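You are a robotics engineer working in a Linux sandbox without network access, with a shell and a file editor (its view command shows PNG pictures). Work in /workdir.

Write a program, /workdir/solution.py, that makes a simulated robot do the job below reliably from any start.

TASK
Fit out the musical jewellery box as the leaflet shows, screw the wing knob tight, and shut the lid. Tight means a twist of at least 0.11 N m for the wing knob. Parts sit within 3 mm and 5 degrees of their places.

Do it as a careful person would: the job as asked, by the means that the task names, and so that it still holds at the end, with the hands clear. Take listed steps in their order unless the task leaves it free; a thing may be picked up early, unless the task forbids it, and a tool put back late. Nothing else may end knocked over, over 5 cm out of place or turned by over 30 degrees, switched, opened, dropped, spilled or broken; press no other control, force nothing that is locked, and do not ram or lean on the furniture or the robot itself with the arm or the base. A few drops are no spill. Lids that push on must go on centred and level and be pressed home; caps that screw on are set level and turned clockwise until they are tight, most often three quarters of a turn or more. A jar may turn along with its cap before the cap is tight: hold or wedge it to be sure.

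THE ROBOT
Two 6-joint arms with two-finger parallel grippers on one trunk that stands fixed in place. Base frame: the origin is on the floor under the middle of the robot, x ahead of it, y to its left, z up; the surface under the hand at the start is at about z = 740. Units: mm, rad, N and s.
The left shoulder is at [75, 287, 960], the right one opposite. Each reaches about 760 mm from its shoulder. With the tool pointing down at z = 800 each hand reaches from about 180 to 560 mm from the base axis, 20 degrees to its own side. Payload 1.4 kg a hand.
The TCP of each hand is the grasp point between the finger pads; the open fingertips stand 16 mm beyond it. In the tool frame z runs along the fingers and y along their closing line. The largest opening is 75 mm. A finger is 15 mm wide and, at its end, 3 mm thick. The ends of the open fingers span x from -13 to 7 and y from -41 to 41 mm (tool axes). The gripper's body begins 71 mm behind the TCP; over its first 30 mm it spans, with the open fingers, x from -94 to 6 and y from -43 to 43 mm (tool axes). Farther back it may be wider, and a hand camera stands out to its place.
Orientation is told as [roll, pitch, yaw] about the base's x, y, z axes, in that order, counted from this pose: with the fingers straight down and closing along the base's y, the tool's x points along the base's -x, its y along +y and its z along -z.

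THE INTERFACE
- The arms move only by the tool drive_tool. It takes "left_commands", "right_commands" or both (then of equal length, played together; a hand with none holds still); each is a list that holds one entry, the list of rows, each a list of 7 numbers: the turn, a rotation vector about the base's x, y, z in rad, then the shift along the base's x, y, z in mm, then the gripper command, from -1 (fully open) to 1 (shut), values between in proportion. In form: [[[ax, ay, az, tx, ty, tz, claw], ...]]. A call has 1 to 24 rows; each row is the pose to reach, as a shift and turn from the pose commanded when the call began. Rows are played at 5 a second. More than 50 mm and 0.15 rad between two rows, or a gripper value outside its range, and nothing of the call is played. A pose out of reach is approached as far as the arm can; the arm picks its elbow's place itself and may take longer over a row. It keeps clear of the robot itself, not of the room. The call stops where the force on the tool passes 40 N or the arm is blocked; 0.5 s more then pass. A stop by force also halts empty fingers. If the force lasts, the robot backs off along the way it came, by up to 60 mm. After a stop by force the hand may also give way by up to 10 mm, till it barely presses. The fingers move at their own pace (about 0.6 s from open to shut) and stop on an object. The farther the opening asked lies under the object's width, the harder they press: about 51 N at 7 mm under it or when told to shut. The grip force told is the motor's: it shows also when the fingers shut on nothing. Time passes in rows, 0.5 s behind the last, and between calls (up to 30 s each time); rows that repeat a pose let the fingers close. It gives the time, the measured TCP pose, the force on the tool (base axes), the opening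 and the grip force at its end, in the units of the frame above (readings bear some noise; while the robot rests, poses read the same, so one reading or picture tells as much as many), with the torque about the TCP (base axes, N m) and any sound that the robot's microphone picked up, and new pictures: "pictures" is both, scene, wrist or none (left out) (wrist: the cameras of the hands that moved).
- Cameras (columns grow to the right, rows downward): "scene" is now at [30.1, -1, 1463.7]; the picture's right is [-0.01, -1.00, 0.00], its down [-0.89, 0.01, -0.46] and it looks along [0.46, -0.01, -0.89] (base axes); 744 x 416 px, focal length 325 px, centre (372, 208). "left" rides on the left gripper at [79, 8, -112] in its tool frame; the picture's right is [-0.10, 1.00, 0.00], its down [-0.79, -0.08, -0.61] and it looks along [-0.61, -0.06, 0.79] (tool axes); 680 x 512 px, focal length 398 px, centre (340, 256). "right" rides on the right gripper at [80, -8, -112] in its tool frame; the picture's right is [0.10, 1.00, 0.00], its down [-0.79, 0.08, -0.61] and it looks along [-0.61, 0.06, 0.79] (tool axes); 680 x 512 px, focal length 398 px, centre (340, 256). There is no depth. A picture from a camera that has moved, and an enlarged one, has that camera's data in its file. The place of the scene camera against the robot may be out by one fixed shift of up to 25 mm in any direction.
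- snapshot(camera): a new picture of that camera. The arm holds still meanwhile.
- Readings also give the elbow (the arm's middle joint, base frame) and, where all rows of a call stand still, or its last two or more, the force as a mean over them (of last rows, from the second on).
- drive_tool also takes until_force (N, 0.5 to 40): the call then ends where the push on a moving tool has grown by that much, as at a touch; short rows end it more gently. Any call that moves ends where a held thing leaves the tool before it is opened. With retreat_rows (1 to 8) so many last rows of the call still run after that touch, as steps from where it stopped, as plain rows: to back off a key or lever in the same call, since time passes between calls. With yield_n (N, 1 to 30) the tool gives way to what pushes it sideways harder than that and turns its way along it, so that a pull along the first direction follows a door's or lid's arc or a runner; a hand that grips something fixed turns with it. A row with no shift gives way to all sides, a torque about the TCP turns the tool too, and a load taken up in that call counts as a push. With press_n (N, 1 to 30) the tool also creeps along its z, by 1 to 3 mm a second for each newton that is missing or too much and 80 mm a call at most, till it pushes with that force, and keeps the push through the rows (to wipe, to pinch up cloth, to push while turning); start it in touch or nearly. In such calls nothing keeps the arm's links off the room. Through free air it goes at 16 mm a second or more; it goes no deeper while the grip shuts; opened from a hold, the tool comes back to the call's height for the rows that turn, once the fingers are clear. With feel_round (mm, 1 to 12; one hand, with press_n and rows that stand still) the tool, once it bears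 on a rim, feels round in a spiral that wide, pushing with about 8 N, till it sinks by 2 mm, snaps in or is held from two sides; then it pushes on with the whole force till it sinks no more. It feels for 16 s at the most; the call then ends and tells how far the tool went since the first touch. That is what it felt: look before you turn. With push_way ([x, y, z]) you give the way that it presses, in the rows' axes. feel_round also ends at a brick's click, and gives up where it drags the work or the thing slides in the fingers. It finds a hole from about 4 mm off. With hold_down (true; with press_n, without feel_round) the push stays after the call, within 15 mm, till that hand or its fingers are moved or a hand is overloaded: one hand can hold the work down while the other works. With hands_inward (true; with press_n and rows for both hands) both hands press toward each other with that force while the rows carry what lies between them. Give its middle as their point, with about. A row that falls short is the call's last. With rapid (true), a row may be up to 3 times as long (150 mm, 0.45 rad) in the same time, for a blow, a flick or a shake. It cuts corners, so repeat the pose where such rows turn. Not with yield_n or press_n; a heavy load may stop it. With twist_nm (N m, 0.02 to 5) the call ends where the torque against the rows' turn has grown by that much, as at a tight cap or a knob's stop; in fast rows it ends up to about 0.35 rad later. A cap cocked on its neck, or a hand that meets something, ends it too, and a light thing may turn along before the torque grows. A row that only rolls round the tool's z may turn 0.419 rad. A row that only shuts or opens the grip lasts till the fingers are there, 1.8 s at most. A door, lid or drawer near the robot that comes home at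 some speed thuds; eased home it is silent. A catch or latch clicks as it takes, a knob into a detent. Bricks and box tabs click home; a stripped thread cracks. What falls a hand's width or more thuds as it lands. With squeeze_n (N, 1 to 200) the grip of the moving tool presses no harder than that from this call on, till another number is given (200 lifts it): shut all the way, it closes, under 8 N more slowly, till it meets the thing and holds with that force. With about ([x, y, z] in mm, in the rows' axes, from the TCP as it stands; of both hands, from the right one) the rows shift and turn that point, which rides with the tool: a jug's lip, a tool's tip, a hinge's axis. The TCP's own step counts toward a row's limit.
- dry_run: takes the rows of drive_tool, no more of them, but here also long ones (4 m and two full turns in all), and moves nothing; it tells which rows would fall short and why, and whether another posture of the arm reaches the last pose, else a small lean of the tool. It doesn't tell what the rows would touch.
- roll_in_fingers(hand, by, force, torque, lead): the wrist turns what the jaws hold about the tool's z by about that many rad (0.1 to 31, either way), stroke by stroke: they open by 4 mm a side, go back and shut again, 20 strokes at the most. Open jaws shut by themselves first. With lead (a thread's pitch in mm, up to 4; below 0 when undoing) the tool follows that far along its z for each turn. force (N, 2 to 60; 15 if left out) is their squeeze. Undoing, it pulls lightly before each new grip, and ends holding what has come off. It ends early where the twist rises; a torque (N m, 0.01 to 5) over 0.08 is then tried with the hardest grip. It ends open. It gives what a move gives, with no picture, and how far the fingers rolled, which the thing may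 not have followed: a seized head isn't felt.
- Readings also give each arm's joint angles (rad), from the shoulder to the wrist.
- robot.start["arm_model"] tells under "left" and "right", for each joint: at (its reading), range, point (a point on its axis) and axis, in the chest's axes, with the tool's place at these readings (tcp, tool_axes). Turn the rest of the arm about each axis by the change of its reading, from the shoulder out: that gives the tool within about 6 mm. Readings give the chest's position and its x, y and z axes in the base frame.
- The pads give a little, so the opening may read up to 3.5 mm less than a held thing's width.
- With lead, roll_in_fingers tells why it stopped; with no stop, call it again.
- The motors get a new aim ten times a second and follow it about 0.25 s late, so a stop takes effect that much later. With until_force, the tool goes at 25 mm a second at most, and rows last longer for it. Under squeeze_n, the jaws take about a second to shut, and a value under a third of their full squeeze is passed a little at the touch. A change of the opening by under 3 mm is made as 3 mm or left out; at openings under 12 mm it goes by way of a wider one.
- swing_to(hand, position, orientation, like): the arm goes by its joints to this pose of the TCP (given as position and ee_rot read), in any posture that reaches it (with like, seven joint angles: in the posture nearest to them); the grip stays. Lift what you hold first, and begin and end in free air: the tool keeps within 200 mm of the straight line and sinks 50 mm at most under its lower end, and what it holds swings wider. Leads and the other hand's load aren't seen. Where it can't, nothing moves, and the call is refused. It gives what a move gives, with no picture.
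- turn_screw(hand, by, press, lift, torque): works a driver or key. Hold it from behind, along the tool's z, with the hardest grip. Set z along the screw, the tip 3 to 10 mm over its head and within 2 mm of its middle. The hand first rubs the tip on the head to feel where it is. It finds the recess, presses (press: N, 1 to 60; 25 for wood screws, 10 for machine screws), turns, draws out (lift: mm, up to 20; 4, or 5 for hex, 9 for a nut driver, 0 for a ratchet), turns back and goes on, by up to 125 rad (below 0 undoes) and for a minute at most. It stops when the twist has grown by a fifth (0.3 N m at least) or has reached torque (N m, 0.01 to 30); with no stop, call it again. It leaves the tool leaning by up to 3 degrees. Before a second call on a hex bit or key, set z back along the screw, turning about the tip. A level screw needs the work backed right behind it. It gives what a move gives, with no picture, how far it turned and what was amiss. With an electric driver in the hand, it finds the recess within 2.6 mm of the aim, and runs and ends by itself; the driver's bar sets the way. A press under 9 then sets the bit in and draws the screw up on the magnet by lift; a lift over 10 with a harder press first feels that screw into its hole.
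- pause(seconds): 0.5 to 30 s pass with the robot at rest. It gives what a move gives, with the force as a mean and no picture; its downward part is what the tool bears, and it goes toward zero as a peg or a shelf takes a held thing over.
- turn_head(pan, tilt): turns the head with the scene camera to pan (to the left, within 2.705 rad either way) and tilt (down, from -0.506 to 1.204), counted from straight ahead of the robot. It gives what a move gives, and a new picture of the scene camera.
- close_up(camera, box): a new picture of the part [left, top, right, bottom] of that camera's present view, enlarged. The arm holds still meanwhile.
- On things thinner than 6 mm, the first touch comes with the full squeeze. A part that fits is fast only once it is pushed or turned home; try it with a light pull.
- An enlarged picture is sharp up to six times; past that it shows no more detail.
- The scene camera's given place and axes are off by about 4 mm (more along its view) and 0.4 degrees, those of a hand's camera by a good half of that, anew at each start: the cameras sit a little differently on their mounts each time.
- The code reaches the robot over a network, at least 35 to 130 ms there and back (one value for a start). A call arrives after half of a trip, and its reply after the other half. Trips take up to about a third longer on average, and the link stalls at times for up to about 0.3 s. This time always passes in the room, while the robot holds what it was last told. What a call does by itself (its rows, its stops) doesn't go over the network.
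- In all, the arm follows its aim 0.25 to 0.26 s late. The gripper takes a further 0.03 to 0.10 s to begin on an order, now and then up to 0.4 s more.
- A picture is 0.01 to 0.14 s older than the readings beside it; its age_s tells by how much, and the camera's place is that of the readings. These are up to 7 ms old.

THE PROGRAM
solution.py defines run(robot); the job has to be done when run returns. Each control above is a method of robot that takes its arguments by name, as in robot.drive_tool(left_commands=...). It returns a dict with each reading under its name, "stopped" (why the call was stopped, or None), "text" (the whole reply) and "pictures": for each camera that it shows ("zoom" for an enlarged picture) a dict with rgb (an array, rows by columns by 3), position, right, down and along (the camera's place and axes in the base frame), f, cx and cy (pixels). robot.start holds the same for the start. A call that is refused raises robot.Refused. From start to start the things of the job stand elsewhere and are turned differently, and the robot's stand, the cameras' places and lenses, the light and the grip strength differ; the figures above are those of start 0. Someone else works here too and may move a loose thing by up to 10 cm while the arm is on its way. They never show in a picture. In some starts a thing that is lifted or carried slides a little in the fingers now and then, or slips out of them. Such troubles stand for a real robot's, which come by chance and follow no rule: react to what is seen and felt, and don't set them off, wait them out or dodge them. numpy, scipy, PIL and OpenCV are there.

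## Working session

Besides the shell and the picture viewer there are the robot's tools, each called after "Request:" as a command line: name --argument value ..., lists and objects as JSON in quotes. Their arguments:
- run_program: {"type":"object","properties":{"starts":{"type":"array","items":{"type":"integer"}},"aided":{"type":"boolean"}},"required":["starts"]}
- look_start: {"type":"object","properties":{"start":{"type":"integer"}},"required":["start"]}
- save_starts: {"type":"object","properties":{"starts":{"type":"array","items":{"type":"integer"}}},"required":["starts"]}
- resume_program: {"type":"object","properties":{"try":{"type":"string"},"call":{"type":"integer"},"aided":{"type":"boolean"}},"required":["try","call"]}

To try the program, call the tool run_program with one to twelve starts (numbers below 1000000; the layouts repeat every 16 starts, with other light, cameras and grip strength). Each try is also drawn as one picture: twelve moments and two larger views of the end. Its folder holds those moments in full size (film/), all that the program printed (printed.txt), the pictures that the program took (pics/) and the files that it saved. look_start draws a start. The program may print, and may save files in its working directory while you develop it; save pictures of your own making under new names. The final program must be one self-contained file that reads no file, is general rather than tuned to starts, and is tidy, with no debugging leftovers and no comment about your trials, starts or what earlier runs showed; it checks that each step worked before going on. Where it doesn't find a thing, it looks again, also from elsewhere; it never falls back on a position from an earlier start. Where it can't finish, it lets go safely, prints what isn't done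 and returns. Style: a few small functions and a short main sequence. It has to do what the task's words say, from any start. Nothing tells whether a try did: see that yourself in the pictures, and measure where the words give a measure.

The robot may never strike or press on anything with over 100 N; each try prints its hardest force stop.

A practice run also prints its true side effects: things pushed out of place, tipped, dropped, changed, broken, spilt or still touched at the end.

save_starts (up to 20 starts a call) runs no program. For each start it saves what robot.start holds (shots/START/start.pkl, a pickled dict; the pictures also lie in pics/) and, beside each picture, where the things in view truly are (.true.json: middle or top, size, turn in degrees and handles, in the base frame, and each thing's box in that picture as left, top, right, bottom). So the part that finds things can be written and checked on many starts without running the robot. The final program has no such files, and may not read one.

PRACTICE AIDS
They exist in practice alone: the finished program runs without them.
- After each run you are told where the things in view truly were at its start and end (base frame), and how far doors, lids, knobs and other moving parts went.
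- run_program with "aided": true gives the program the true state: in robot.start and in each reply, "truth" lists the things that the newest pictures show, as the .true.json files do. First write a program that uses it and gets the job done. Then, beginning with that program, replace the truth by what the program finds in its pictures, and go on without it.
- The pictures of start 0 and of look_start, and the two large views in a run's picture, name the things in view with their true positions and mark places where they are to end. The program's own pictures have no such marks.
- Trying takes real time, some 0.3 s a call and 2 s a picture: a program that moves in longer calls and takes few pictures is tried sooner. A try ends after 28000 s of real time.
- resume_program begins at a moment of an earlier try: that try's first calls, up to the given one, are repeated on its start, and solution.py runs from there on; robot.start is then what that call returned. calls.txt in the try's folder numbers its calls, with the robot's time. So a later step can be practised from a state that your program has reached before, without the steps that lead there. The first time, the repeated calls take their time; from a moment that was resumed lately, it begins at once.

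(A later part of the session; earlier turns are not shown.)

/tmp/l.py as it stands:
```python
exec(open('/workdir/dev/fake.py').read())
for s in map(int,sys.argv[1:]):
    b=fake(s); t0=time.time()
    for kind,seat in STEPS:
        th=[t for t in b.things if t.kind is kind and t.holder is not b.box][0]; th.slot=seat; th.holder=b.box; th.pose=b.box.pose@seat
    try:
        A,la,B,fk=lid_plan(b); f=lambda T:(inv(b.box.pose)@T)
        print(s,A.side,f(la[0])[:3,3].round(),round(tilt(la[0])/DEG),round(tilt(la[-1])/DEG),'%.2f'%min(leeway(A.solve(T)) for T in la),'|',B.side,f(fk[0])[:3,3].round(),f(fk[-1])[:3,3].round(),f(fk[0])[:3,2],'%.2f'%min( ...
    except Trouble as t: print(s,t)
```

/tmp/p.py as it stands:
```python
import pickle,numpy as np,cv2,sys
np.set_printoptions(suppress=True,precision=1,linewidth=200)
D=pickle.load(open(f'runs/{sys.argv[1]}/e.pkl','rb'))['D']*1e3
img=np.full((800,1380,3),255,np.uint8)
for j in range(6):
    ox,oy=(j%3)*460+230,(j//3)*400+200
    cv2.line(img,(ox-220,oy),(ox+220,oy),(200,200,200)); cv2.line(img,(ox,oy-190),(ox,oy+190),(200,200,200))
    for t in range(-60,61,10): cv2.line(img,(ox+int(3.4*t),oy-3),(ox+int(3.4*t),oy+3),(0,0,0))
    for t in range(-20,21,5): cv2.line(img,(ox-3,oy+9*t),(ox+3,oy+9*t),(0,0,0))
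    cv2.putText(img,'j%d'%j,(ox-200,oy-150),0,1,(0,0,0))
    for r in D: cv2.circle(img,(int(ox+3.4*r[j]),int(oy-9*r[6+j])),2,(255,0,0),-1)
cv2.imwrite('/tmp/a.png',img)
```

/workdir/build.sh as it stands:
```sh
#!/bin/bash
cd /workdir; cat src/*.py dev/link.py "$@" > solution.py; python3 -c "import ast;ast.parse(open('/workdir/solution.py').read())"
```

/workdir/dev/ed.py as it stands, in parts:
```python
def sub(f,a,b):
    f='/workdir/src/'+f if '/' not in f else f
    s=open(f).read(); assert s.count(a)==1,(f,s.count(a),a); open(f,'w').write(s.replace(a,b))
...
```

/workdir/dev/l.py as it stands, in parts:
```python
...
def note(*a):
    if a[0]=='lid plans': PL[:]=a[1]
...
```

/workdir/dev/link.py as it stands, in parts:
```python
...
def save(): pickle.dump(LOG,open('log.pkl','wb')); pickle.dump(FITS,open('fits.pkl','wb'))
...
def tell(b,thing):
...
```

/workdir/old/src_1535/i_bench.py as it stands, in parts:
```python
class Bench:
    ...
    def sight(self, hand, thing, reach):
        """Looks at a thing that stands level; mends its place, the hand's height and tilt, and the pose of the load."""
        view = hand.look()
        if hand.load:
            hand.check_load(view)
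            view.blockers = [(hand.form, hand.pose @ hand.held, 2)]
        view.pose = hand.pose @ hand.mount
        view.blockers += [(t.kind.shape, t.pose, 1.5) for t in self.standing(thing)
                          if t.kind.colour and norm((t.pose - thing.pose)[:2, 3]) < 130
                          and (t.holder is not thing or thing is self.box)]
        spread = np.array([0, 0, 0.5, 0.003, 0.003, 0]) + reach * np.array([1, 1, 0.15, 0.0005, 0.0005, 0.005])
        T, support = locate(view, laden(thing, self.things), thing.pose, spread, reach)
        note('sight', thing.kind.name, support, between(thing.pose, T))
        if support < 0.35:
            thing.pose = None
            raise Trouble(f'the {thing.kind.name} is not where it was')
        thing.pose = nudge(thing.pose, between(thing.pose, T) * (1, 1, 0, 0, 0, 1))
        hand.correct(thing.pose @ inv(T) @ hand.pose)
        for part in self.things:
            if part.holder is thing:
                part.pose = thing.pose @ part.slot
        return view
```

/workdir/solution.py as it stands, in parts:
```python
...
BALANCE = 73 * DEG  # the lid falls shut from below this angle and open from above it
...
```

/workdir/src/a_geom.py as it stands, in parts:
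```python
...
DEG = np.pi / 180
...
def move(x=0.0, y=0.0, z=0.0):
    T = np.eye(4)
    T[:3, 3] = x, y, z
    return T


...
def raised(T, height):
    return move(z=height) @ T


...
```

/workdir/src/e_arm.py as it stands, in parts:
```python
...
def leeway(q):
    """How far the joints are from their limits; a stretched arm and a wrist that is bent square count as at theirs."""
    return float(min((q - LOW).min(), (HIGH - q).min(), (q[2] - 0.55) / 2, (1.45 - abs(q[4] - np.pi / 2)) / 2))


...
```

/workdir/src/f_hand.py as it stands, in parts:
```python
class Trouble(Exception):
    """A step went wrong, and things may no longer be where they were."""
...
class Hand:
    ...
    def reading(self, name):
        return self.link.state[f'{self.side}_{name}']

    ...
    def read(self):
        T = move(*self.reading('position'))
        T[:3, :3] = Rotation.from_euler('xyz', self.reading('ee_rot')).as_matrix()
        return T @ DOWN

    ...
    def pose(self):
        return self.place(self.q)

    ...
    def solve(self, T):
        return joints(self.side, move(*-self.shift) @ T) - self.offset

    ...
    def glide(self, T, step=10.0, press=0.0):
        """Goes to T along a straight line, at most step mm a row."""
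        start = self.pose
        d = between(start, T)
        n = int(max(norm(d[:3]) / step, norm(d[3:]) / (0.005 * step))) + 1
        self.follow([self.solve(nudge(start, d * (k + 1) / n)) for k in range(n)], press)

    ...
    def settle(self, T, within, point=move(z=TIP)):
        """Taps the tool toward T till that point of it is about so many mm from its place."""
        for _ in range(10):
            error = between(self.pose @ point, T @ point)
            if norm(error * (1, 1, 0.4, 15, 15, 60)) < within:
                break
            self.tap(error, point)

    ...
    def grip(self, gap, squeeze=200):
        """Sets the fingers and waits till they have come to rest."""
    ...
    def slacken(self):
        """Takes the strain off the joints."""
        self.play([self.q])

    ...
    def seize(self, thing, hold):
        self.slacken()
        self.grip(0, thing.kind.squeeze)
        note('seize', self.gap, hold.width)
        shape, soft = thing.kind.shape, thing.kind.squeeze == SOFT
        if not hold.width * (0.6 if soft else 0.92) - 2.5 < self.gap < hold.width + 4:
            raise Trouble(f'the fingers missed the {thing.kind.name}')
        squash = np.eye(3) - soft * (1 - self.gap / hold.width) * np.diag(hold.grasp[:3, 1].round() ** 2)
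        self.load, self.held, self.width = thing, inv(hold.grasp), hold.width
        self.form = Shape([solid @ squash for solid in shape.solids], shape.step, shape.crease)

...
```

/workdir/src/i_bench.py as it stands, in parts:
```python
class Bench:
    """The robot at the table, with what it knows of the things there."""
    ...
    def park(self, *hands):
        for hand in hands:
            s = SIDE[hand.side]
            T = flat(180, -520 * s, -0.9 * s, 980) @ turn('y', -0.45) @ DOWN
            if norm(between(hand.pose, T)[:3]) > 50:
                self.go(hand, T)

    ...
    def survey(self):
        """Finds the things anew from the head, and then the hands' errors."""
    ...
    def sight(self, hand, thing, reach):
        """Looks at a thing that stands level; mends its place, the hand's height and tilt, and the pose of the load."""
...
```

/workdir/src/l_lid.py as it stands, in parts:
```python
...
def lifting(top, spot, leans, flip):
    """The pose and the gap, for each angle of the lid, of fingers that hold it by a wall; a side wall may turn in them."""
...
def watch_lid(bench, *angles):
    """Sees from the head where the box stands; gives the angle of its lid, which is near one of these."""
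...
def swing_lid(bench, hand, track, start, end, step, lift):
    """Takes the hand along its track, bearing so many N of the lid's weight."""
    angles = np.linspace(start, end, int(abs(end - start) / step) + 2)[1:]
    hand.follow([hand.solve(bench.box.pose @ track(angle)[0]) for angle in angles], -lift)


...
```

```bash
cd /workdir && cat src/l_lid.py src/m_main.py; cat dev/l.py dev/p.py dev/blob.py dev/fake.py
```

```text
# ---------------------------------------------------------------- the lid

BALANCE = 73 * DEG  # the lid falls shut from below this angle and open from above it
OVERLAP = 25  # how far the fingers that carry the lid reach past its edge


def lifting(top, spot, leans, flip):
    """The pose and the gap, for each angle of the lid, of fingers that hold it by a wall; a side wall may turn in them."""
    def at(angle):
        lean = np.interp(angle, (top, np.pi), leans[::-1])
        way = turn('x', lean) @ turn('z', np.pi / 2) if abs(spot[0]) > 100 else turn('y', lean)
        return lid_at(angle) @ move(*spot, 9) @ way @ turn('z', flip) @ move(z=8 - TIP), 22
    return at


def carrying(top, spot, swings, leans, flip):
    """The same for open fingers that carry an edge of the lid between them and at last slide out from under it."""
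    def at(angle):
        swing, lean = (np.interp(angle, (0.2, top), ends[::-1]) for ends in (swings, leans))
        resting = np.clip((BALANCE - angle) / (12 * DEG), 0, 1)
        gap = 75 if resting == 1 else min(75, (33 + 2 * OVERLAP * abs(np.sin(lean))) / np.cos(lean) + 16)
        inset = 1 / max(np.sin(swing) / (112 - abs(spot[0])), np.cos(swing) / (134.45 + spot[1]))
        edge = (move(*spot, 16.5 * (1 - resting)) @ turn('z', np.sign(spot[0]) * swing)
                @ move(y=-inset) @ turn('x', -np.pi / 2 - lean))
        overlap = min(OVERLAP, (16 - spot[1]) * angle - 3)
        return lid_at(angle) @ edge @ move(0, -resting * gap / 2, overlap - TIP) @ turn('z', flip), gap
    return at


def lift_tracks(top):
    leans = np.radians(range(-70, 51, 15))
    grips = [(spot, ends) for spot in product((-108.5, 108.5), (-55, -75, -100)) for ends in product(leans, repeat=2)
             if ends[0] >= ends[1]]
    grips += [((x, -131), (lean, lean)) for x, lean in product((-88, -45, 0, 45, 88), leans)]
    return [(40 / -spot[1] + (ends[0] - ends[1]) / 4, lifting(top, spot, ends, flip))
            for (spot, ends), flip in product(grips, (0, np.pi))]


def fork_tracks(top):
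    edges = [((x * s, -y), swings) for s in BOTH
             for x, y, choice in ((96, 118.5, (0, 22, 45, 68, 90)), (96, 85, (55, 80, 105)), (45, 118.5, (0, 22, 45)))
             for swings in product(np.radians(choice), repeat=2) if abs(swings[0] - swings[1]) < 50 * DEG]
    return [(100 / -spot[1] + abs(swings[0] - swings[1]) + abs(leans[0]) + leans[1] + 0.7 * (np.cos(flip) * spot[0] < 0),
             carrying(top, spot, swings, leans, flip))
            for (spot, swings), leans, flip in product(edges, np.radians([*product((-25, 0, 20), (28, 42))]), (0, np.pi))]


def workable(bench, tracks, angles, top):
    """For each hand, the handiest few tracks that keep clear of everything at these angles of the lid."""
    def poses(track):
        return [box @ track(angle)[0] for angle in angles] + [box @ track(top)[0] @ move(z=-60)]

    def clear(hand, track):
        things = bench.obstacles(hand, bench.box)
        return all(clearance(box @ T, gap, things[:2]) > 8 and clearance(box @ T, gap, things + [(BOX, box)]) > 0.5
                   and clearance(box @ T, gap + 8, [(LID, box @ lid_at(angle))]) > 2
                   for angle in angles for T, gap in [track(angle)])

    box, found = bench.box.pose, []
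    tracks = [(extra, track, poses(track)) for extra, track in tracks]
    for hand in bench.hands:
        rated = [(extra + (0.2 / max(min(leeway(hand.solve(T)) for T in path), 0.01)) ** 2, hand, track)
                 for extra, track, path in tracks]
        found += islice((way for way in sorted(rated, key=lambda way: way[0]) if way[0] < 12 and clear(*way[1:])), 20)
    return found


def lid_plan(bench):
    """How one hand raises the lid and the other takes it over: the angle for that, and each hand with its track."""
    box, plans = bench.box.pose, []
    for top in np.radians((55, 98, 120, 140)):
        lifts = workable(bench, lift_tracks(top), np.linspace(np.pi, top, 4), top)
        forks = workable(bench, fork_tracks(top), np.linspace(top, 0.04, 4), top) if lifts else []
        for (a, lifter, lift), (b, carrier, fork) in sorted(product(lifts, forks), key=lambda pair: pair[0][0] + pair[1][0]):
            if lifter is not carrier and all(
                    apart(lifter, box @ lift(top)[0] @ move(z=-back), carrier, box @ fork(top)[0] @ move(z=-out))
                    for back, out in ((0, 0), (0, 60), (60, 0))):
                plans.append((a + b + 2 * top, top, lifter, lift, carrier, fork))
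                break
    note('lid plans', [(round(plan[0], 1), round(plan[1] / DEG)) for plan in plans])
    if not plans:
        raise Trouble('no hands can shut the lid')
    return min(plans, key=lambda plan: plan[0])[1:]


def fit_lid(bench, view, angles, spread, reach, variants=((0,) * 6,)):
    """The pose of the box, the support and the angle of the lid that fit a view best, from these first guesses."""
    view.blockers += [(CONTENTS, bench.box.pose, 0)]
    fits = [(*locate(view, with_lid(angle), bench.box.pose, spread, reach, variants), angle) for angle in angles]
    for step in np.radians((4, 2, 1)):
        T, _, angle = max(fits, key=lambda fit: fit[1])
        fits += [(*refine([view], with_lid(near), T, spread, (6, 4, 3, 2, 2), bench.box.pose)[:2], near)
                 for near in np.clip((angle - step, angle + step), 0, np.pi)]
    return max(fits, key=lambda fit: fit[1])


def watch_lid(bench, *angles):
    """Sees from the head where the box stands; gives the angle of its lid, which is near one of these."""
    view = head_view(bench.link, apply(bench.box.pose, np.vstack([with_lid(angle).corners for angle in angles])))
    view.pose = raised(view.pose, bench.rise)
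    view.blockers = [(gripper(round(hand.gap)), hand.pose, 8) for hand in bench.hands]
    T, support, angle = fit_lid(bench, view, angles, (20, 20, 1, 0.003, 0.003, 0.1), 35,
                                [(0, 0, 0, 0, 0, yaw) for yaw in (-0.1, 0, 0.1)])
    note('head lid', support, angle / DEG, between(bench.box.pose, T))
    if support < 0.35:
        raise Trouble('the lid is not to be seen')
    bench.place(bench.box, flat(*T[:2, 3], heading(T)))
    bench.box.kind = replace(JEWEL_BOX, shape=with_lid(angle))
    return angle


def sight_lid(bench, hand, angle, reach):
    """Mends the hand's pose by a look at the box with its lid near that angle; false if the box isn't seen."""
    view, other = hand.look(), bench.other(hand)
    view.pose = hand.pose @ hand.mount
    view.blockers = [(gripper(round(other.gap)), other.pose, 0)]
    T, support, angle = fit_lid(bench, view, [angle], reach * np.array([0.8, 0.8, 0.8, 0.002, 0.002, 0.002]), reach)
    note('lid', support, angle / DEG, between(bench.box.pose, T))
    if support > 0.45:
        hand.correct(bench.box.pose @ inv(T) @ hand.pose)
    return support > 0.45


def swing_lid(bench, hand, track, start, end, step, lift):
    """Takes the hand along its track, bearing so many N of the lid's weight."""
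    angles = np.linspace(start, end, int(abs(end - start) / step) + 2)[1:]
    hand.follow([hand.solve(bench.box.pose @ track(angle)[0]) for angle in angles], -lift)


def pinch_lid(bench, hand, track):
    """Takes the open lid by a wall."""
    T, gap = track(np.pi)
    hand.grip(gap)
    bench.reach(hand, bench.box.pose @ T)
    for height, reach in ((55, 25), (28, 5)):
        hand.glide(raised(bench.box.pose @ T, height))
        bench.sight(hand, bench.box, reach)
    hand.glide(bench.box.pose @ T, 5)
    hand.settle(bench.box.pose @ T, 1.5)
    hand.slacken()
    hand.grip(0, 12)
    note('lid grip', hand.gap, hand.reading('finger_force'))
    if not 4.5 < hand.gap < 10:
        raise Trouble('the fingers missed the lid')


def fork_lid(bench, hand, track, angle):
    """Puts open fingers round the edge of the lid that the other hand holds up."""
    T = bench.box.pose @ track(angle - 6 * DEG * (angle < BALANCE - 10 * DEG))[0]
    hand.grip(75)
    bench.go(hand, T @ move(z=-60))
    hand.glide(T @ move(z=-48), 6)
    if not sight_lid(bench, hand, angle, 20):
        raise Trouble('the raised lid is not to be seen')
    hand.glide(T @ move(z=-35), 5)
    hand.glide(T, 5)
    hand.glide(bench.box.pose @ track(angle - DEG)[0], 4)
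    hand.grip(track(angle)[1])


def lower_lid(bench, hand, track, top):
    stops = [top, *(angle for angle in np.radians((115, 100, 85, 70, 58, 42, 32, 22, 12)) if angle < top - 4 * DEG)]
    for start, end in pairwise(stops):
        hand.grip(track(start)[1])
        swing_lid(bench, hand, track, start, end, 2.5 * DEG, 1.0 * (end < BALANCE))
        if 35 * DEG < end < 45 * DEG:
            sight_lid(bench, hand, end, 8)
            tell(bench, None)
    hand.settle(bench.box.pose @ track(stops[-1])[0], 1.5)
    tell(bench, None)
    for start, end in pairwise(np.radians((12, 8, 4, 0))):
        swing_lid(bench, hand, track, start, end, 0.6 * DEG, 1)
        tell(bench, None)
    hand.glide(hand.pose @ move(z=-30), 6)


def pass_lid_down(bench):
    """One hand raises the lid, and the other takes it over and lets it down."""
    top, lifter, lift, carrier, fork = lid_plan(bench)
    note('lid plan', top / DEG, lifter.side)
    pinch_lid(bench, lifter, lift)
    try:
        swing_lid(bench, lifter, lift, np.pi, top, 3 * DEG, 2.5)
        tell(bench, None)
        angle = watch_lid(bench, *top + np.radians((-8, 0, 8, 16)))
        if lifter.gap < 4.5 or abs(angle - top) > 20 * DEG:
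            raise Trouble('the lid has slipped')
        fork_lid(bench, carrier, fork, angle)
    except Trouble:
        back_off(carrier)
        bench.park(carrier)
        if lifter.gap > 4.5:
            swing_lid(bench, lifter, lift, top, np.pi, 3 * DEG, 2.5)
        raise
    tell(bench, None)
    lifter.slacken()
    lifter.grip(24)
    lifter.glide(lifter.pose @ move(z=-60), 6)
    bench.park(lifter)
    lower_lid(bench, carrier, fork, angle)
    bench.box.kind = replace(JEWEL_BOX, shape=with_lid(0))


def shut(bench):
    def angle():
        bench.park(*bench.hands)
        return watch_lid(bench, 0, 10 * DEG, np.pi)

    if bench.box.pose is None:
        bench.survey()
    if angle() > np.pi / 2:
        pass_lid_down(bench)
    if angle() > 2.5 * DEG:
        raise Trouble('the lid is not shut')


# ---------------------------------------------------------------- recovering from trouble

TRIES = 6


def back_off(hand):
    """Draws the tool away from its work; empty fingers open a little first."""
    if hand.pose[0, 3] < 200 and abs(hand.pose[1, 3]) > 480:
        return
    if not hand.load and hand.gap < 60:
        hand.grip(hand.gap + 12)
    T = hand.pose
    if not hand.load and (T[2, 3] > TABLE + LIFT or tilt(T) > 45 * DEG):
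        T = T @ move(z=-45)
    T = raised(T, min(LIFT, max(TABLE + 120 - T[2, 3], 0)))
    ways = [move(*apply(turn('z', bearing(hand, T)), (-inward, 0, 0))) @ T for inward in (0, 15, -15, 35, -35, 70)]
    hand.glide(max(ways, key=lambda M: min(leeway(hand.solve(M)), 0)), 6)
    hand.resync()


def put_aside(bench, hand):
    """Lays the load on the table, however it sits in the fingers."""
    thing, ways = hand.load, []
    for (x, y), yaw in product(bench.spots(thing, 8), np.radians(range(0, 360, 30))):
        T = flat(x, y, yaw) @ turn('y', -0.2) @ DOWN
        corners = np.vstack([apply(hand.held, thing.kind.shape.corners), gripper(round(hand.gap)).corners])
        T = move(*-(T[:3, :3] @ hand.held[:3, 3])[:2], TABLE + 3 - apply(T, corners)[:, 2].min()) @ T
        ways.append((effort(hand, T) + 100 * (clearance(T, 75, bench.obstacles(hand)) < 3), T))
    if not ways:
        raise Trouble(f'there is no room for the {thing.kind.name}')
    T = min(ways, key=lambda way: way[0])[1]
    bench.reach(hand, T)
    hand.glide(T, 5)
    thing.pose, thing.fallen = None, True
    let_go(hand, min(hand.width + 20, 75))


def recover(bench, keep=True):
    """Frees the hands; a load stays in the fingers only if it is to be kept and is seen to sit well."""
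    for hand in sorted(bench.hands, key=lambda hand: bool(hand.load)):
        if hand.load and hand.gap < 0.5 * hand.width:
            hand.load.pose, hand.load.fallen, hand.load = None, True, None
        back_off(hand)
    for hand in bench.hands:
        if hand.load:
            try:
                hand.check_load(hand.look())
            except Trouble:
                keep = False
            if not keep:
                put_aside(bench, hand)


def attempt(bench, step):
    """Carries out a step, and after trouble tries again; true once it is done."""
    trouble = None
    for count in range(TRIES):
        try:
            if trouble:
                recover(bench, keep=count % 3 > 0)
            step(bench)
            return True
        except Trouble as error:
            trouble = error
            print(trouble)
            note('TROUBLE', trouble)
            tell(bench, None)
    return False


def stand_clear(bench):
    recover(bench, keep=False)
    bench.park(*bench.hands)


# ---------------------------------------------------------------- the main sequence

def steps():
    for kind, seat in SEATS:
        yield f'fit the {kind.name}', partial(fit, kind=kind, seat=seat)
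        if kind is WING_KNOB:
            yield 'screw the wing knob tight', tighten
    yield 'shut the lid', shut


def run(robot):
    bench, todo = Bench(robot), list(steps())
    while todo and attempt(bench, todo[0][1]):
        todo.pop(0)
    attempt(bench, stand_clear)
    print('not done: ' + ', '.join(name for name, _ in todo) if todo else 'done')
exec(open('/workdir/dev/fake.py').read())
PL=[]
def note(*a):
    if a[0]=='lid plans': PL[:]=a[1]
def show(b,tag):
    t0=time.time()
    try:
        top,A,la,B,fk=lid_plan(b); cv=lambda f:{k:(np.degrees(c.cell_contents).round().tolist() if k in('leans','swings','flip') else c.cell_contents) for k,c in zip(f.__code__.co_freevars,f.__closure__) if k not in('way','top')}
        print(tag,round(top/DEG),A.side,*cv(la).values(),round(tilt(la(np.pi)[0])/DEG),round(tilt(la(top)[0])/DEG),'%.2f'%min(leeway(A.solve(b.box.pose@la(a)[0])) for a in np.linspace(np.pi,top,20)),'|',B.side,*cv(fk).values(),'%.2f'%min(leeway(B.solve(b.box.pose@fk(a)[0])) for a in np.linspace(top,0.03,30)),[(float(a),b) for a,b in PL],'%.0fs'%(time.time()-t0),flush=True)
    except Trouble as t: print(tag,t,flush=True)
def filled(s):
    b=fake(s)
    for kind,seat in SEATS:
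        th=[t for t in b.things if t.kind is kind and t.holder is not b.box][0]; th.slot=seat; th.holder=b.box; th.pose=b.box.pose@seat
    return b
if 1:
  for s in map(int,sys.argv[1:]): show(filled(s),s)
exec(open('/workdir/dev/fake.py').read())
for s in map(int,sys.argv[1:]):
    b=fake(s); out=[]; t0=time.time()
    for kind,seat in SEATS:
        th=[t for t in b.things if t.kind is kind and t.holder is not b.box and t.pose is not None]
        if not th: continue
        th=min(th,key=lambda t:norm((t.pose-b.box.pose)[:2,3])); o=kind.name.split()[-1][:3]
        for k in range(3):
            try: pick,meet,put=way_for(b,th,seat)
            except Trouble as t: o+=' FAIL(%s)'%type(t).__name__[:3]; break
            f=lambda h:'%s%d'%(h.hand.side[0].upper(),round(tilt(h.place@h.grasp)/DEG))
            o+=' '+f(pick)+('>'+f(put) if meet is not None else '')+('' if put.place[2,3]>742 else '~')+('*' if pick.gap<min(75,pick.width+13) else '')
            th.pose=put.place
            if put.place[2,3]>742: o+='^%d'%put.rise if put.rise else ''; break
        th.slot=seat; th.holder=b.box; th.pose=b.box.pose@seat; out.append(o)
    print(s,'|'.join(out),'%.0fs'%(time.time()-t0),flush=True)
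import sys,pickle,zlib,base64
c=pickle.load(open(f'/workdir/runs/{sys.argv[1]}/ck.pkl','rb'))[sys.argv[2]]
open('/workdir/dev/_blob.py','w').write('FIRST=%s\n'%sys.argv[2]+'BLOB=%r\n'%base64.b64encode(zlib.compress(pickle.dumps(c))).decode()); print('call',c['n'])
exec(open('/workdir/dev/env.py').read())
from types import SimpleNamespace as NS
def fake(s):
    b=Bench(NS(start=pickle.load(open('/workdir/shots/0/start.pkl','rb')))); poses,b.ground=pickle.load(open(f'/workdir/dev/surveyed{s}.pkl','rb'))
    for t,p in zip(b.things,poses): t.pose=p
    if s==8: b.things[-1].pose=flat(202,126,12*DEG)@WING_KNOB.rests[0]@move(z=-13)
    return b
```

```bash
cd /workdir && cat dev/ed.py && python3 - <<'E'
exec(open('/workdir/dev/ed.py').read())
sub('l_lid',"for x, lean in product((-88, -45, 0, 45, 88), leans)]","for x, lean in product((-92, -45, 0, 45, 92), np.radians(range(-48, 49, 8)))]")
sub('l_lid',"np.radians((55, 98, 120, 140))","np.radians((98, 120, 140))")
sub('l_lid',"bench.box.pose @ track(angle - 6 * DEG * (angle < BALANCE - 10 * DEG))[0]","bench.box.pose @ track(angle)[0]")
sub('l_lid',"    hand.glide(bench.box.pose @ track(angle - DEG)[0], 4)\n","")
E
./build.sh; python3 dev/l.py 6 4 8 13
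```

```text
def sub(f,a,b):
    f='/workdir/src/'+f if '/' not in f else f
    s=open(f).read(); assert s.count(a)==1,(f,s.count(a),a); open(f,'w').write(s.replace(a,b))
def redo(f,name,new):
    """replaces a def/class (top level or method) by new text"""
    import re
    f='/workdir/src/'+f; L=open(f).read().split('\n'); idx=[i for i,l in enumerate(L) if re.match(r'\s*(def|class) %s\b'%name,l)]
    i=min(idx,key=lambda i:len(L[i])-len(L[i].lstrip())); ind=len(L[i])-len(L[i].lstrip()); j=i+1
    while j<len(L) and (not L[j].strip() or len(L[j])-len(L[j].lstrip())>ind): j+=1
    while not L[j-1].strip(): j-=1
    L[i:j]=new.strip('\n').split('\n') if new.strip() else []
    open(f,'w').write('\n'.join(L))
6 no hands can shut the lid
4 98 left 0.0 [35.0, -25.0] (-108.5, -55) 35 57 0.22 | right 0.0 [-25.0, 28.0] (96, -118.5) [68.0, 45.0] 0.15 [(9.1, 98)] 5s
8 98 left 0.0 [-25.0, -25.0] (-108.5, -75) 25 57 0.23 | right 180.0 [-25.0, 42.0] (96, -118.5) [45.0, 68.0] 0.23 [(8.6, 98), (8.7, 120)] 10s
13 120 left 0.0 [35.0, -10.0] (-108.5, -100) 35 50 0.40 | right 180.0 [-25.0, 42.0] (96, -85) [55.0, 80.0] 0.20 [(9.5, 98), (9.5, 120), (11.3, 140)] 11sTraceback (most recent call last):
  File "<stdin>", line 2, in <module>
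  File "<string>", line 3, in sub
FileNotFoundError: [Errno 2] No such file or directory: '/workdir/src/l_lid'
```

```bash
cd /workdir && python3 - <<'E'
exec(open('/workdir/dev/ed.py').read())
sub('l_lid.py',"for x, lean in product((-88, -45, 0, 45, 88), leans)]","for x, lean in product((-92, -45, 0, 45, 92), np.radians(range(-48, 49, 8)))]")
sub('l_lid.py',"np.radians((55, 98, 120, 140))","np.radians((98, 120, 140))")
sub('l_lid.py',"bench.box.pose @ track(angle - 6 * DEG * (angle < BALANCE - 10 * DEG))[0]","bench.box.pose @ track(angle)[0]")
sub('l_lid.py',"    hand.glide(bench.box.pose @ track(angle - DEG)[0], 4)\n","")
sub('f_hand.py',"""            raise Trouble(f'the fingers missed the {thing.kind.name}')
""","""            thing.pose = None
            raise Trouble(f'the fingers missed the {thing.kind.name}')
""")
E
./build.sh; python3 dev/l.py 6 ; ls runs | tail -12; python3 dev/blob.py 030_start1 13 && ./build.sh dev/_blob.py
```

```text
6 no hands can shut the lid
029_start15
029_start2
029_start3
030_start1
030_start2
030_start7
030_start9
031_start9
032_start2
033_start2
034_start7
tmp
call 763
```

```bash
cd /workdir && python3 - <<'E'
exec(open('/workdir/dev/ed.py').read())
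sub('l_lid.py',"(96, 85, (55, 80, 105))","(96, 85, (45, 68, 90, 110)), (96, 60, (68, 90, 110))")
E
./build.sh; python3 dev/l.py 6 ; ls dev/*.py
```

```text
6 140 right 0.0 [-40.0, -40.0] (-92, -131) 40 54 0.36 | left 0.0 [-25.0, 28.0] (96, -60) [90.0, 68.0] 0.15 [(10.1, 140)] 7s
dev/_blob.py
dev/an2.py
dev/base0.py
dev/base1.py
dev/blob.py
dev/c_box.py
dev/c_box2.py
dev/c_err.py
dev/c_grip.py
dev/c_parts.py
dev/e1.py
dev/e10.py
dev/e11.py
dev/e12.py
dev/e13.py
dev/e14.py
dev/e15.py
dev/e16.py
dev/e2.py
dev/e3.py
dev/e4.py
dev/e5.py
dev/e6.py
dev/e7.py
dev/e8.py
dev/e9.py
dev/ed.py
dev/env.py
dev/f.py
dev/fake.py
dev/fg.py
dev/jl.py
dev/kin0.py
dev/kin1.py
dev/l.py
dev/layouts.py
dev/link.py
dev/mk.py
dev/p.py
dev/rf.py
dev/sv.py
dev/tools.py
dev/tr.py
```

```bash
cd /workdir && cat > dev/_lid.py <<'E'
_run=run
def run(robot): _run(robot,13)
E
./build.sh dev/_lid.py
```

```text
(no output)
```

Request:
run_program --starts '[1,6,8]' --aided true

```text
start 1: the program ran to its end; ended at 389 s after 147 calls; force stops 0; side effects: none; picture: runs/035_start1/film.png
truly, at the start (base frame, mm): jewellery box middle [396.0, -146.0, 757.0], turned -88.0 degrees; long divider middle [308.0, 95.0, 761.0], turned 4.0 degrees; short divider middle [311.0, 50.0, 761.0], turned 4.0 degrees; short divider middle [314.0, 5.0, 761.0], turned 4.0 degrees; music movement middle [377.0, -442.0, 757.0], turned 125.0 degrees; movement cover middle [295.0, 251.0, 756.0], turned 24.0 degrees; ring roll middle [254.0, -191.0, 757.0], turned -143.0 degrees; ring roll middle [243.0, -56.0, 757.0], turned 59.0 degrees; ring roll middle [198.0, -496.0, 757.0], turned -44.0 degrees; watch pillow middle [405.0, -341.0, 757.0], turned 46.0 degrees; watch pillow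 middle [251.0, -401.0, 757.0], turned 40.0 degrees; earring pad middle [512.0, -415.0, 755.0], turned -5.0 degrees; wing knob middle [515.0, 143.0, 746.0], turned -45.0 degrees; divider rack middle [311.0, 50.0, 748.0], turned -86.0 degrees; parts rest middle [318.0, 261.0, 747.0], turned 24.0 degrees; jewellery box glass lid middle [530.0, -141.0, 753.0], turned to 180.0 degrees (shut 0.0, open 180.0)
truly, at the end (base frame, mm): jewellery box middle [338.0, -153.0, 757.0], turned -93.0 degrees; long divider middle [308.0, 95.0, 761.0], turned 4.0 degrees; short divider middle [311.0, 50.0, 761.0], turned 4.0 degrees; short divider middle [314.0, 5.0, 761.0], turned 4.0 degrees; music movement middle [377.0, -442.0, 757.0], turned 125.0 degrees; movement cover middle [295.0, 251.0, 756.0], turned 24.0 degrees; ring roll middle [236.0, -190.0, 757.0], turned -160.0 degrees; ring roll middle [219.0, -56.0, 757.0], turned 51.0 degrees; ring roll middle [198.0, -496.0, 757.0], turned -44.0 degrees; watch pillow middle [405.0, -341.0, 757.0], turned 46.0 degrees; watch pillow middle [251.0, -401.0, 757.0], turned 40.0 degrees; earring pad middle [512.0, -415.0, 755.0], turned -5.0 degrees; wing knob middle [515.0, 143.0, 746.0], turned -45.0 degrees; card drawer middle [338.0, 565.0, 755.0], turned -94.0 degrees; card drawer middle [338.0, 454.0, 755.0], turned -87.0 degrees; ring pad middle [470.0, 565.0, 751.0], turned -93.0 degrees
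truly, parts that move: jewellery box glass lid turns from 0 (shut) to 180 (open) degrees: 180 at the start, 157.3 to 180 on the way, 180 at the end
the raised lid is not to be seen
there is no free way for the right hand
the raised lid is not to be seen
there is no free way for the right hand
the lid is not to be seen
the lid is not to be seen
left: ['shut the lid']

start 6: the program ran to its end; ended at 143 s after 46 calls; force stops 0; side effects: none; picture: runs/035_start6/film.png
truly, at the start (base frame, mm): jewellery box middle [507.0, -33.0, 757.0], turned -174.0 degrees; long divider middle [353.0, 208.0, 761.0], turned -13.0 degrees; short divider middle [342.0, 164.0, 761.0], turned -13.0 degrees; short divider middle [332.0, 120.0, 761.0], turned -13.0 degrees; music movement middle [305.0, -313.0, 757.0], turned 11.0 degrees; movement cover middle [510.0, 317.0, 756.0], turned 24.0 degrees; ring roll middle [285.0, -143.0, 757.0], turned -17.0 degrees; ring roll middle [386.0, -300.0, 757.0], turned 93.0 degrees; ring roll middle [331.0, -140.0, 757.0], turned -2.0 degrees; watch pillow middle [492.0, -400.0, 757.0], turned 156.0 degrees; watch pillow middle [588.0, -303.0, 757.0], turned 175.0 degrees; earring pad middle [392.0, -381.0, 755.0], turned 10.0 degrees; wing knob middle [427.0, 368.0, 746.0], turned -83.0 degrees; divider rack middle [342.0, 164.0, 748.0], turned -103.0 degrees; jewellery box glass lid middle [520.0, -167.0, 753.0], turned to 180.0 degrees (shut 0.0, open 180.0); parts rest middle [533.0, 327.0, 747.0], turned 24.0 degrees
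truly, at the end (base frame, mm): jewellery box middle [507.0, -33.0, 757.0], turned -174.0 degrees; long divider middle [353.0, 208.0, 761.0], turned -13.0 degrees; short divider middle [342.0, 164.0, 761.0], turned -13.0 degrees; short divider middle [332.0, 120.0, 761.0], turned -13.0 degrees; music movement middle [305.0, -313.0, 757.0], turned 11.0 degrees; movement cover middle [510.0, 317.0, 756.0], turned 24.0 degrees; ring roll middle [285.0, -143.0, 757.0], turned -17.0 degrees; ring roll middle [386.0, -300.0, 757.0], turned 93.0 degrees; ring roll middle [331.0, -140.0, 757.0], turned -2.0 degrees; watch pillow middle [492.0, -400.0, 757.0], turned 156.0 degrees; watch pillow middle [588.0, -303.0, 757.0], turned 175.0 degrees; earring pad middle [392.0, -381.0, 755.0], turned 10.0 degrees; wing knob middle [427.0, 368.0, 746.0], turned -83.0 degrees; card drawer middle [388.0, 504.0, 755.0], turned -87.0 degrees; card drawer middle [388.0, 615.0, 755.0], turned -94.0 degrees; brooch pad middle [520.0, 505.0, 751.0], turned -87.0 degrees
truly, parts that move: jewellery box glass lid turns from 0 (shut) to 180 (open) degrees: 180 at the start, 180 to 180 on the way, 180 at the end
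no hands can shut the lid
no hands can shut the lid
no hands can shut the lid
no hands can shut the lid
no hands can shut the lid
no hands can shut the lid
left: ['shut the lid']

start 8: the program ran to its end; ended at 147 s after 86 calls; force stops 0; side effects: music lid is still touched; picture: runs/035_start8/film.png
truly, at the start (base frame, mm): jewellery box middle [273.0, -66.0, 757.0], turned -70.0 degrees; long divider middle [348.0, 232.0, 761.0], turned -7.0 degrees; short divider middle [343.0, 187.0, 761.0], turned -7.0 degrees; short divider middle [337.0, 142.0, 761.0], turned -7.0 degrees; music movement middle [205.0, -253.0, 757.0], turned 28.0 degrees; movement cover middle [289.0, 324.0, 756.0], turned 6.0 degrees; ring roll middle [498.0, 77.0, 757.0], turned -176.0 degrees; ring roll middle [431.0, -335.0, 757.0], turned -79.0 degrees; ring roll middle [345.0, -269.0, 757.0], turned -59.0 degrees; watch pillow middle [450.0, -223.0, 757.0], turned -45.0 degrees; watch pillow middle [516.0, -389.0, 757.0], turned 9.0 degrees; earring pad middle [198.0, -435.0, 755.0], turned -61.0 degrees; wing knob middle [197.0, 132.0, 746.0], turned 12.0 degrees; divider rack middle [343.0, 187.0, 748.0], turned -97.0 degrees; jewellery box glass lid middle [399.0, -21.0, 753.0], turned to 180.0 degrees (shut 0.0, open 180.0); parts rest middle [314.0, 326.0, 747.0], turned 6.0 degrees
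truly, at the end (base frame, mm): jewellery box middle [272.0, -66.0, 757.0], turned -69.0 degrees; long divider middle [348.0, 232.0, 761.0], turned -7.0 degrees; short divider middle [343.0, 187.0, 761.0], turned -7.0 degrees; short divider middle [337.0, 142.0, 761.0], turned -7.0 degrees; music movement middle [205.0, -253.0, 757.0], turned 28.0 degrees; ring roll middle [498.0, 77.0, 757.0], turned -176.0 degrees; ring roll middle [431.0, -335.0, 757.0], turned -79.0 degrees; ring roll middle [345.0, -269.0, 757.0], turned -59.0 degrees; watch pillow middle [450.0, -223.0, 757.0], turned -45.0 degrees; watch pillow middle [516.0, -389.0, 757.0], turned 9.0 degrees; earring pad middle [198.0, -435.0, 755.0], turned -61.0 degrees; wing knob middle [197.0, 132.0, 746.0], turned 12.0 degrees; jewellery box glass lid middle [384.0, -23.0, 822.0], turned to 120.2 degrees (shut 0.0, open 180.0); divider rack middle [343.0, 187.0, 748.0], turned -97.0 degrees; leaflet middle [647.0, -113.0, 873.0], turned -89.0 degrees; parts rest middle [314.0, 326.0, 747.0], turned 6.0 degrees
truly, parts that move: jewellery box glass lid turns from 0 (shut) to 180 (open) degrees: 180 at the start, 105.1 to 180 on the way, 120.2 at the end
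a move was cut short: row 3 (row 3: the arm would meet the robot's body; short by 5.0 mm and 0.0 rad)
a move was cut short: row 1 (row 1: the arm would meet the robot's body; short by 12.0 mm and 0.035 rad)
a move was cut short: row 1 (row 1: the arm would meet the robot's body; short by 15.0 mm and 0.035 rad)
a move was cut short: row 1 (row 1: the arm would meet the robot's body; short by 16.0 mm and 0.035 rad)
a move was cut short: row 1 (row 1: the arm would meet the robot's body; short by 14.0 mm and 0.035 rad)
a move was cut short: row 1 (row 1: the arm would meet the robot's body; short by 15.0 mm and 0.035 rad)
a move was cut short: row 1 (row 1: the arm would meet the robot's body; short by 14.0 mm and 0.035 rad)
a move was cut short: row 1 (row 1: the arm would meet the robot's body; short by 15.0 mm and 0.035 rad)
a move was cut short: row 1 (row 1: the arm would meet the robot's body; short by 15.0 mm and 0.035 rad)
a move was cut short: row 1 (row 1: the arm would meet the robot's body; short by 15.0 mm and 0.035 rad)
a move was cut short: row 1 (row 1: the arm would meet the robot's body; short by 14.0 mm and 0.035 rad)
a move was cut short: row 1 (row 1: the arm would meet the robot's body; short by 14.0 mm and 0.035 rad)
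left: ['shut the lid']
```

```bash
cd /workdir; for s in 1 8 6; do echo == $s; cut -c1-220 runs/035_start$s/notes.txt | head -40; done
```

```text
== 1
0 0s CHECKPOINT 13 0
0 0s STEP shut the lid
13 13s survey []
18 34s learn left 0.71 [13.1 -26.4 10.0 -3.3 -2.9 1.4]
24 50s learn right 0.76 [0.2 -8.2 -7.4 -2.5 3.1 4.6]
27 58s head lid 0.70 179.00 [0.1 -0.2 -1.1 -0.1 0.3 0.0]
27 58s lid plans [(np.float64(6.7), 98), (np.float64(8.1), 120), (np.float64(8.7), 140)]
27 58s lid plan 98.00 right
31 79s sight box 0.75 [0.7 0.2 -2.0 -0.0 0.1 -0.3]
33 81s sight box 0.73 [1.0 0.1 0.5 -0.0 0.4 -0.2]
41 92s lid grip 6.80 15.10
44 98s TRUTH lid [178.5] [([375.0, -150.0, 785.0], -91.0)]
46 100s head lid 0.39 114.00 [-11.9 -4.9 -0.9 -0.1 0.0 -3.0]
50 125s lid 0.27 113.00 [14.7 -4.8 -6.8 -0.2 1.2 1.7]
54 143s TROUBLE the raised lid is not to be seen
55 143s TRUTH lid [175.6] [([384.0, -150.0, 757.0], -90.0)]
57 148s TROUBLE there is no free way for the right hand
58 148s TRUTH lid [180.0] [([384.0, -150.0, 757.0], -90.0)]
63 156s head lid 0.72 180.00 [-1.4 0.6 -0.6 -0.0 -0.1 1.0]
63 156s lid plans [(np.float64(6.7), 98), (np.float64(8.2), 120), (np.float64(8.7), 140)]
63 156s lid plan 98.00 right
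67 175s sight box 0.72 [1.5 -0.7 -0.2 -0.1 -0.4 -0.3]
69 178s sight box 0.71 [-0.4 0.2 -0.5 -0.1 -0.1 0.1]
74 185s lid grip 6.80 15.00
77 192s TRUTH lid [157.8] [([354.0, -151.0, 775.0], -93.0)]
79 193s head lid 0.48 118.00 [-35.0 -0.5 0.1 -0.2 0.0 -2.4]
83 212s lid 0.28 121.00 [-1.7 -2.2 7.8 -1.3 0.7 -0.1]
87 229s TROUBLE the raised lid is not to be seen
88 229s TRUTH lid [174.2] [([346.0, -153.0, 757.0], -91.0)]
90 233s TROUBLE there is no free way for the right hand
91 233s TRUTH lid [180.0] [([346.0, -153.0, 757.0], -91.0)]
96 242s head lid 0.71 179.00 [-4.6 -1.3 -1.3 -0.1 0.4 1.6]
96 242s lid plans [(np.float64(8.5), 98), (np.float64(9.2), 120), (np.float64(10.5), 140)]
96 242s lid plan 98.00 left
101 265s sight box 0.71 [3.2 1.7 -1.8 0.4 0.7 0.4]
103 268s sight box 0.67 [-0.7 -0.6 0.3 0.0 -0.2 0.2]
109 276s lid grip 7.10 9.20
112 283s TRUTH lid [177.1] [([319.0, -152.0, 781.0], -88.0)]
114 284s head lid 0.28 116.00 [-22.8 -2.4 0.1 -0.0 0.0 1.5]
116 304s TROUBLE the lid is not to be seen
== 8
0 0s CHECKPOINT 13 0
0 0s STEP shut the lid
14 14s survey ['wing knob']
19 38s learn left 0.73 [-20.3 11.0 -2.0 0.5 3.2 1.7]
26 55s learn right 0.72 [-13.1 -11.4 -2.6 -1.6 1.4 -4.6]
30 66s head lid 0.72 179.00 [0.1 -0.1 -1.0 -0.4 0.2 0.0]
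30 66s lid plans [(np.float64(8.4), 98), (np.float64(8.8), 120)]
30 66s lid plan 98.00 left
34 88s sight box 0.70 [-5.4 2.4 0.7 -0.3 1.8 -0.2]
36 91s sight box 0.62 [-0.8 -0.6 0.4 -0.1 0.1 0.0]
44 102s lid grip 7.00 13.00
47 109s TRUTH lid [105.2] [([272.0, -66.0, 757.0], -69.0)]
49 110s head lid 0.70 105.00 [5.1 -0.8 0.6 -0.1 0.0 1.5]
53 126s lid 0.73 104.00 [-6.0 -2.1 -5.5 -1.2 2.3 0.2]
57 132s TRUTH lid [105.1] [([272.0, -66.0, 757.0], -69.0)]
60 135s TROUBLE a move was cut short: row 3 (row 3: the arm would meet the robot's body; short by 5.0 mm and 0.0 rad)
61 135s TRUTH lid [119.8] [([272.0, -66.0, 757.0], -69.0)]
63 137s TROUBLE a move was cut short: row 1 (row 1: the arm would meet the robot's body; short by 12.0 mm and 0.035 rad)
64 137s TRUTH lid [119.9] [([272.0, -66.0, 757.0], -69.0)]
66 139s TROUBLE a move was cut short: row 1 (row 1: the arm would meet the robot's body; short by 15.0 mm and 0.035 rad)
67 139s TRUTH lid [120.0] [([272.0, -66.0, 757.0], -69.0)]
69 140s TROUBLE a move was cut short: row 1 (row 1: the arm would meet the robot's body; short by 16.0 mm and 0.035 rad)
70 140s TRUTH lid [120.1] [([272.0, -66.0, 757.0], -69.0)]
71 141s TROUBLE a move was cut short: row 1 (row 1: the arm would meet the robot's body; short by 14.0 mm and 0.035 rad)
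72 141s TRUTH lid [120.1] [([272.0, -66.0, 757.0], -69.0)]
73 142s TROUBLE a move was cut short: row 1 (row 1: the arm would meet the robot's body; short by 15.0 mm and 0.035 rad)
74 142s TRUTH lid [120.1] [([272.0, -66.0, 757.0], -69.0)]
75 143s TROUBLE a move was cut short: row 1 (row 1: the arm would meet the robot's body; short by 14.0 mm and 0.035 rad)
76 143s TRUTH lid [120.1] [([272.0, -66.0, 757.0], -69.0)]
77 144s TROUBLE a move was cut short: row 1 (row 1: the arm would meet the robot's body; short by 15.0 mm and 0.035 rad)
78 144s TRUTH lid [120.2] [([272.0, -66.0, 757.0], -69.0)]
79 145s TROUBLE a move was cut short: row 1 (row 1: the arm would meet the robot's body; short by 15.0 mm and 0.035 rad)
80 145s TRUTH lid [120.2] [([272.0, -66.0, 757.0], -69.0)]
81 145s TROUBLE a move was cut short: row 1 (row 1: the arm would meet the robot's body; short by 15.0 mm and 0.035 rad)
82 145s TRUTH lid [120.2] [([272.0, -66.0, 757.0], -69.0)]
83 146s TROUBLE a move was cut short: row 1 (row 1: the arm would meet the robot's body; short by 14.0 mm and 0.035 rad)
84 146s TRUTH lid [120.2] [([272.0, -66.0, 757.0], -69.0)]
85 147s TROUBLE a move was cut short: row 1 (row 1: the arm would meet the robot's body; short by 14.0 mm and 0.035 rad)
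86 147s TRUTH lid [120.2] [([272.0, -66.0, 757.0], -69.0)]
== 6
0 0s CHECKPOINT 13 0
0 0s STEP shut the lid
14 14s survey []
19 35s learn left 0.73 [-15.3 -4.5 -1.5 0.2 1.0 1.6]
26 50s learn right 0.66 [-12.4 -9.8 -2.5 -1.1 0.2 -0.4]
30 59s head lid 0.76 180.00 [0.2 -0.0 -0.0 0.1 -0.2 -0.0]
30 59s lid plans []
30 59s TROUBLE no hands can shut the lid
31 59s TRUTH lid [] [([507.0, -33.0, 757.0], -174.0)]
33 74s head lid 0.76 180.00 [-0.0 0.0 -0.1 0.1 -0.2 -0.0]
33 74s lid plans []
33 74s TROUBLE no hands can shut the lid
34 74s TRUTH lid [] [([507.0, -33.0, 757.0], -174.0)]
36 88s head lid 0.76 180.00 [-0.0 -0.0 -0.1 0.1 -0.2 -0.0]
36 88s lid plans []
36 88s TROUBLE no hands can shut the lid
37 88s TRUTH lid [] [([507.0, -33.0, 757.0], -174.0)]
39 102s head lid 0.76 180.00 [-0.0 0.0 -0.1 0.1 -0.2 0.0]
39 102s lid plans []
39 102s TROUBLE no hands can shut the lid
40 102s TRUTH lid [] [([507.0, -33.0, 757.0], -174.0)]
42 116s head lid 0.76 180.00 [0.0 -0.0 -0.1 0.1 -0.2 0.0]
42 116s lid plans []
42 116s TROUBLE no hands can shut the lid
43 116s TRUTH lid [] [([507.0, -33.0, 757.0], -174.0)]
45 130s head lid 0.76 180.00 [0.0 0.0 -0.1 0.1 -0.1 -0.0]
45 130s lid plans []
45 130s TROUBLE no hands can shut the lid
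46 130s TRUTH lid [] [([507.0, -33.0, 757.0], -174.0)]
```

View /workdir/runs/035_start1/film.png

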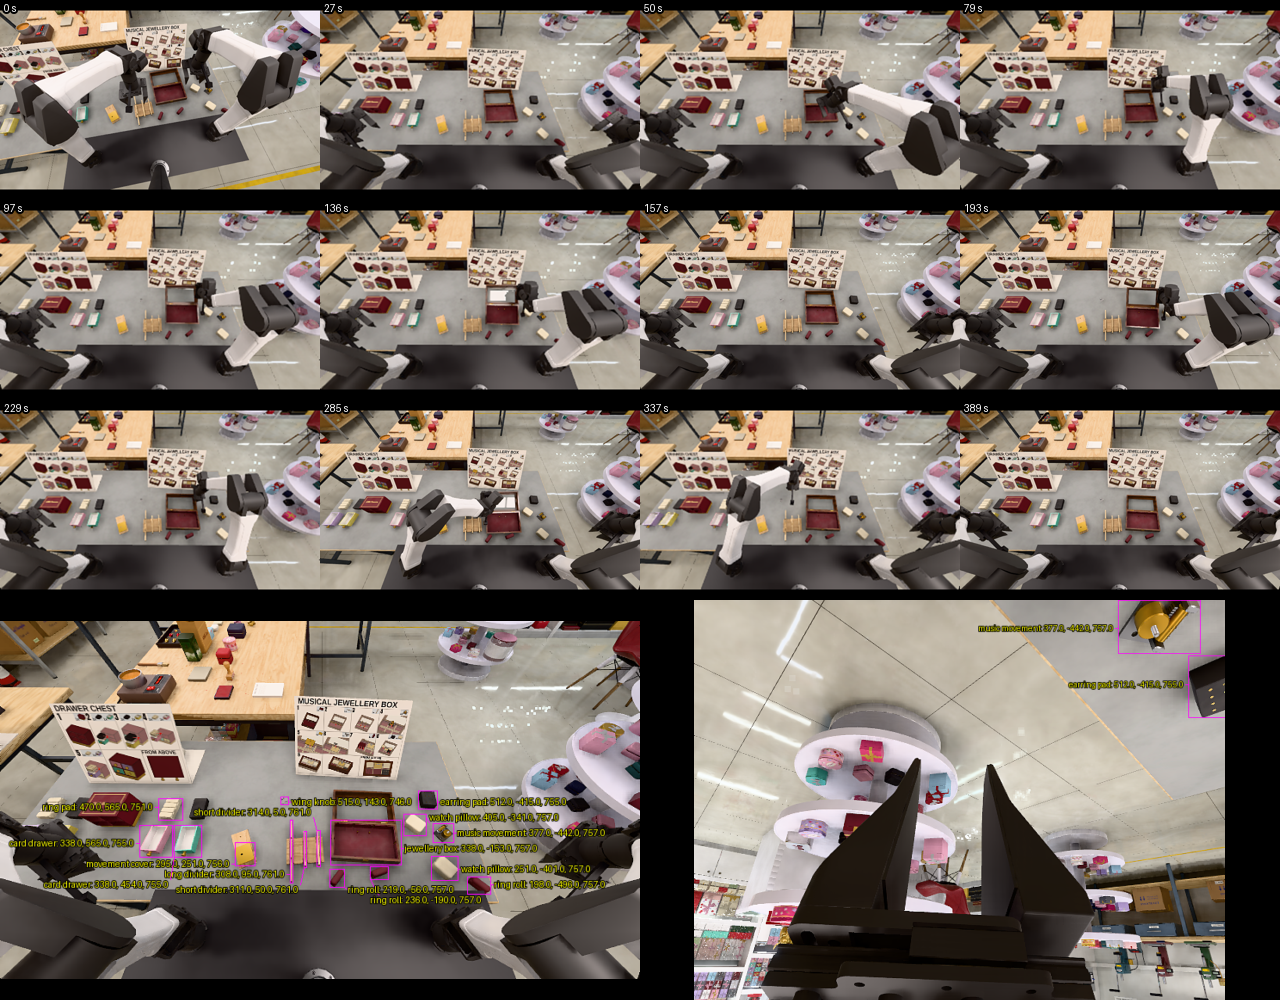

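```bash
cd /workdir && cat > dev/e17.py <<'E'
def run(robot):
    b=Bench(robot); b.survey()
    try:
        for sq,y in ((3,-112),(5,-112),(8,-112),(3,-85)):
            b.park(*b.hands); watch_lid(b,np.pi)
            best=None
            for hand,x in product(b.hands,(-108.5,108.5)):
              for l0 in (20,35,45):
                tr=lifting(110*DEG,(x,y),np.radians((l0,l0-50)),0)
                room=min(leeway(hand.solve(b.box.pose@tr(a)[0])) for a in np.linspace(np.pi,110*DEG,5))-l0/1000
                if best is None or room>best[0]: best=room,hand,tr,l0
            room,hand,tr,l0=best; note('TRY',sq,y,hand.side,room,l0)
            T, gap = tr(np.pi); hand.grip(gap); b.reach(hand, b.box.pose @ T)
            for height, reach in ((55, 25), (28, 5)):
                hand.glide(raised(b.box.pose @ T, height)); b.sight(hand, b.box, reach)
            hand.glide(b.box.pose @ T, 5); hand.settle(b.box.pose @ T, 1.5); hand.slacken(); hand.grip(0, sq)
            note('grip',hand.gap,hand.reading('finger_force'))
            for a0,a1 in pairwise(np.radians((180,160,135,110,145,180))):
                swing_lid(b,hand,tr,a0,a1,3*DEG,2.5); note(a1/DEG,hand.gap,hand.reading('finger_force')); tell(b,None)
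            hand.slacken(); hand.grip(24); hand.glide(hand.pose@move(z=-50),6)
    finally: save()
E
./build.sh dev/e17.py
```

```text
(no output)
```

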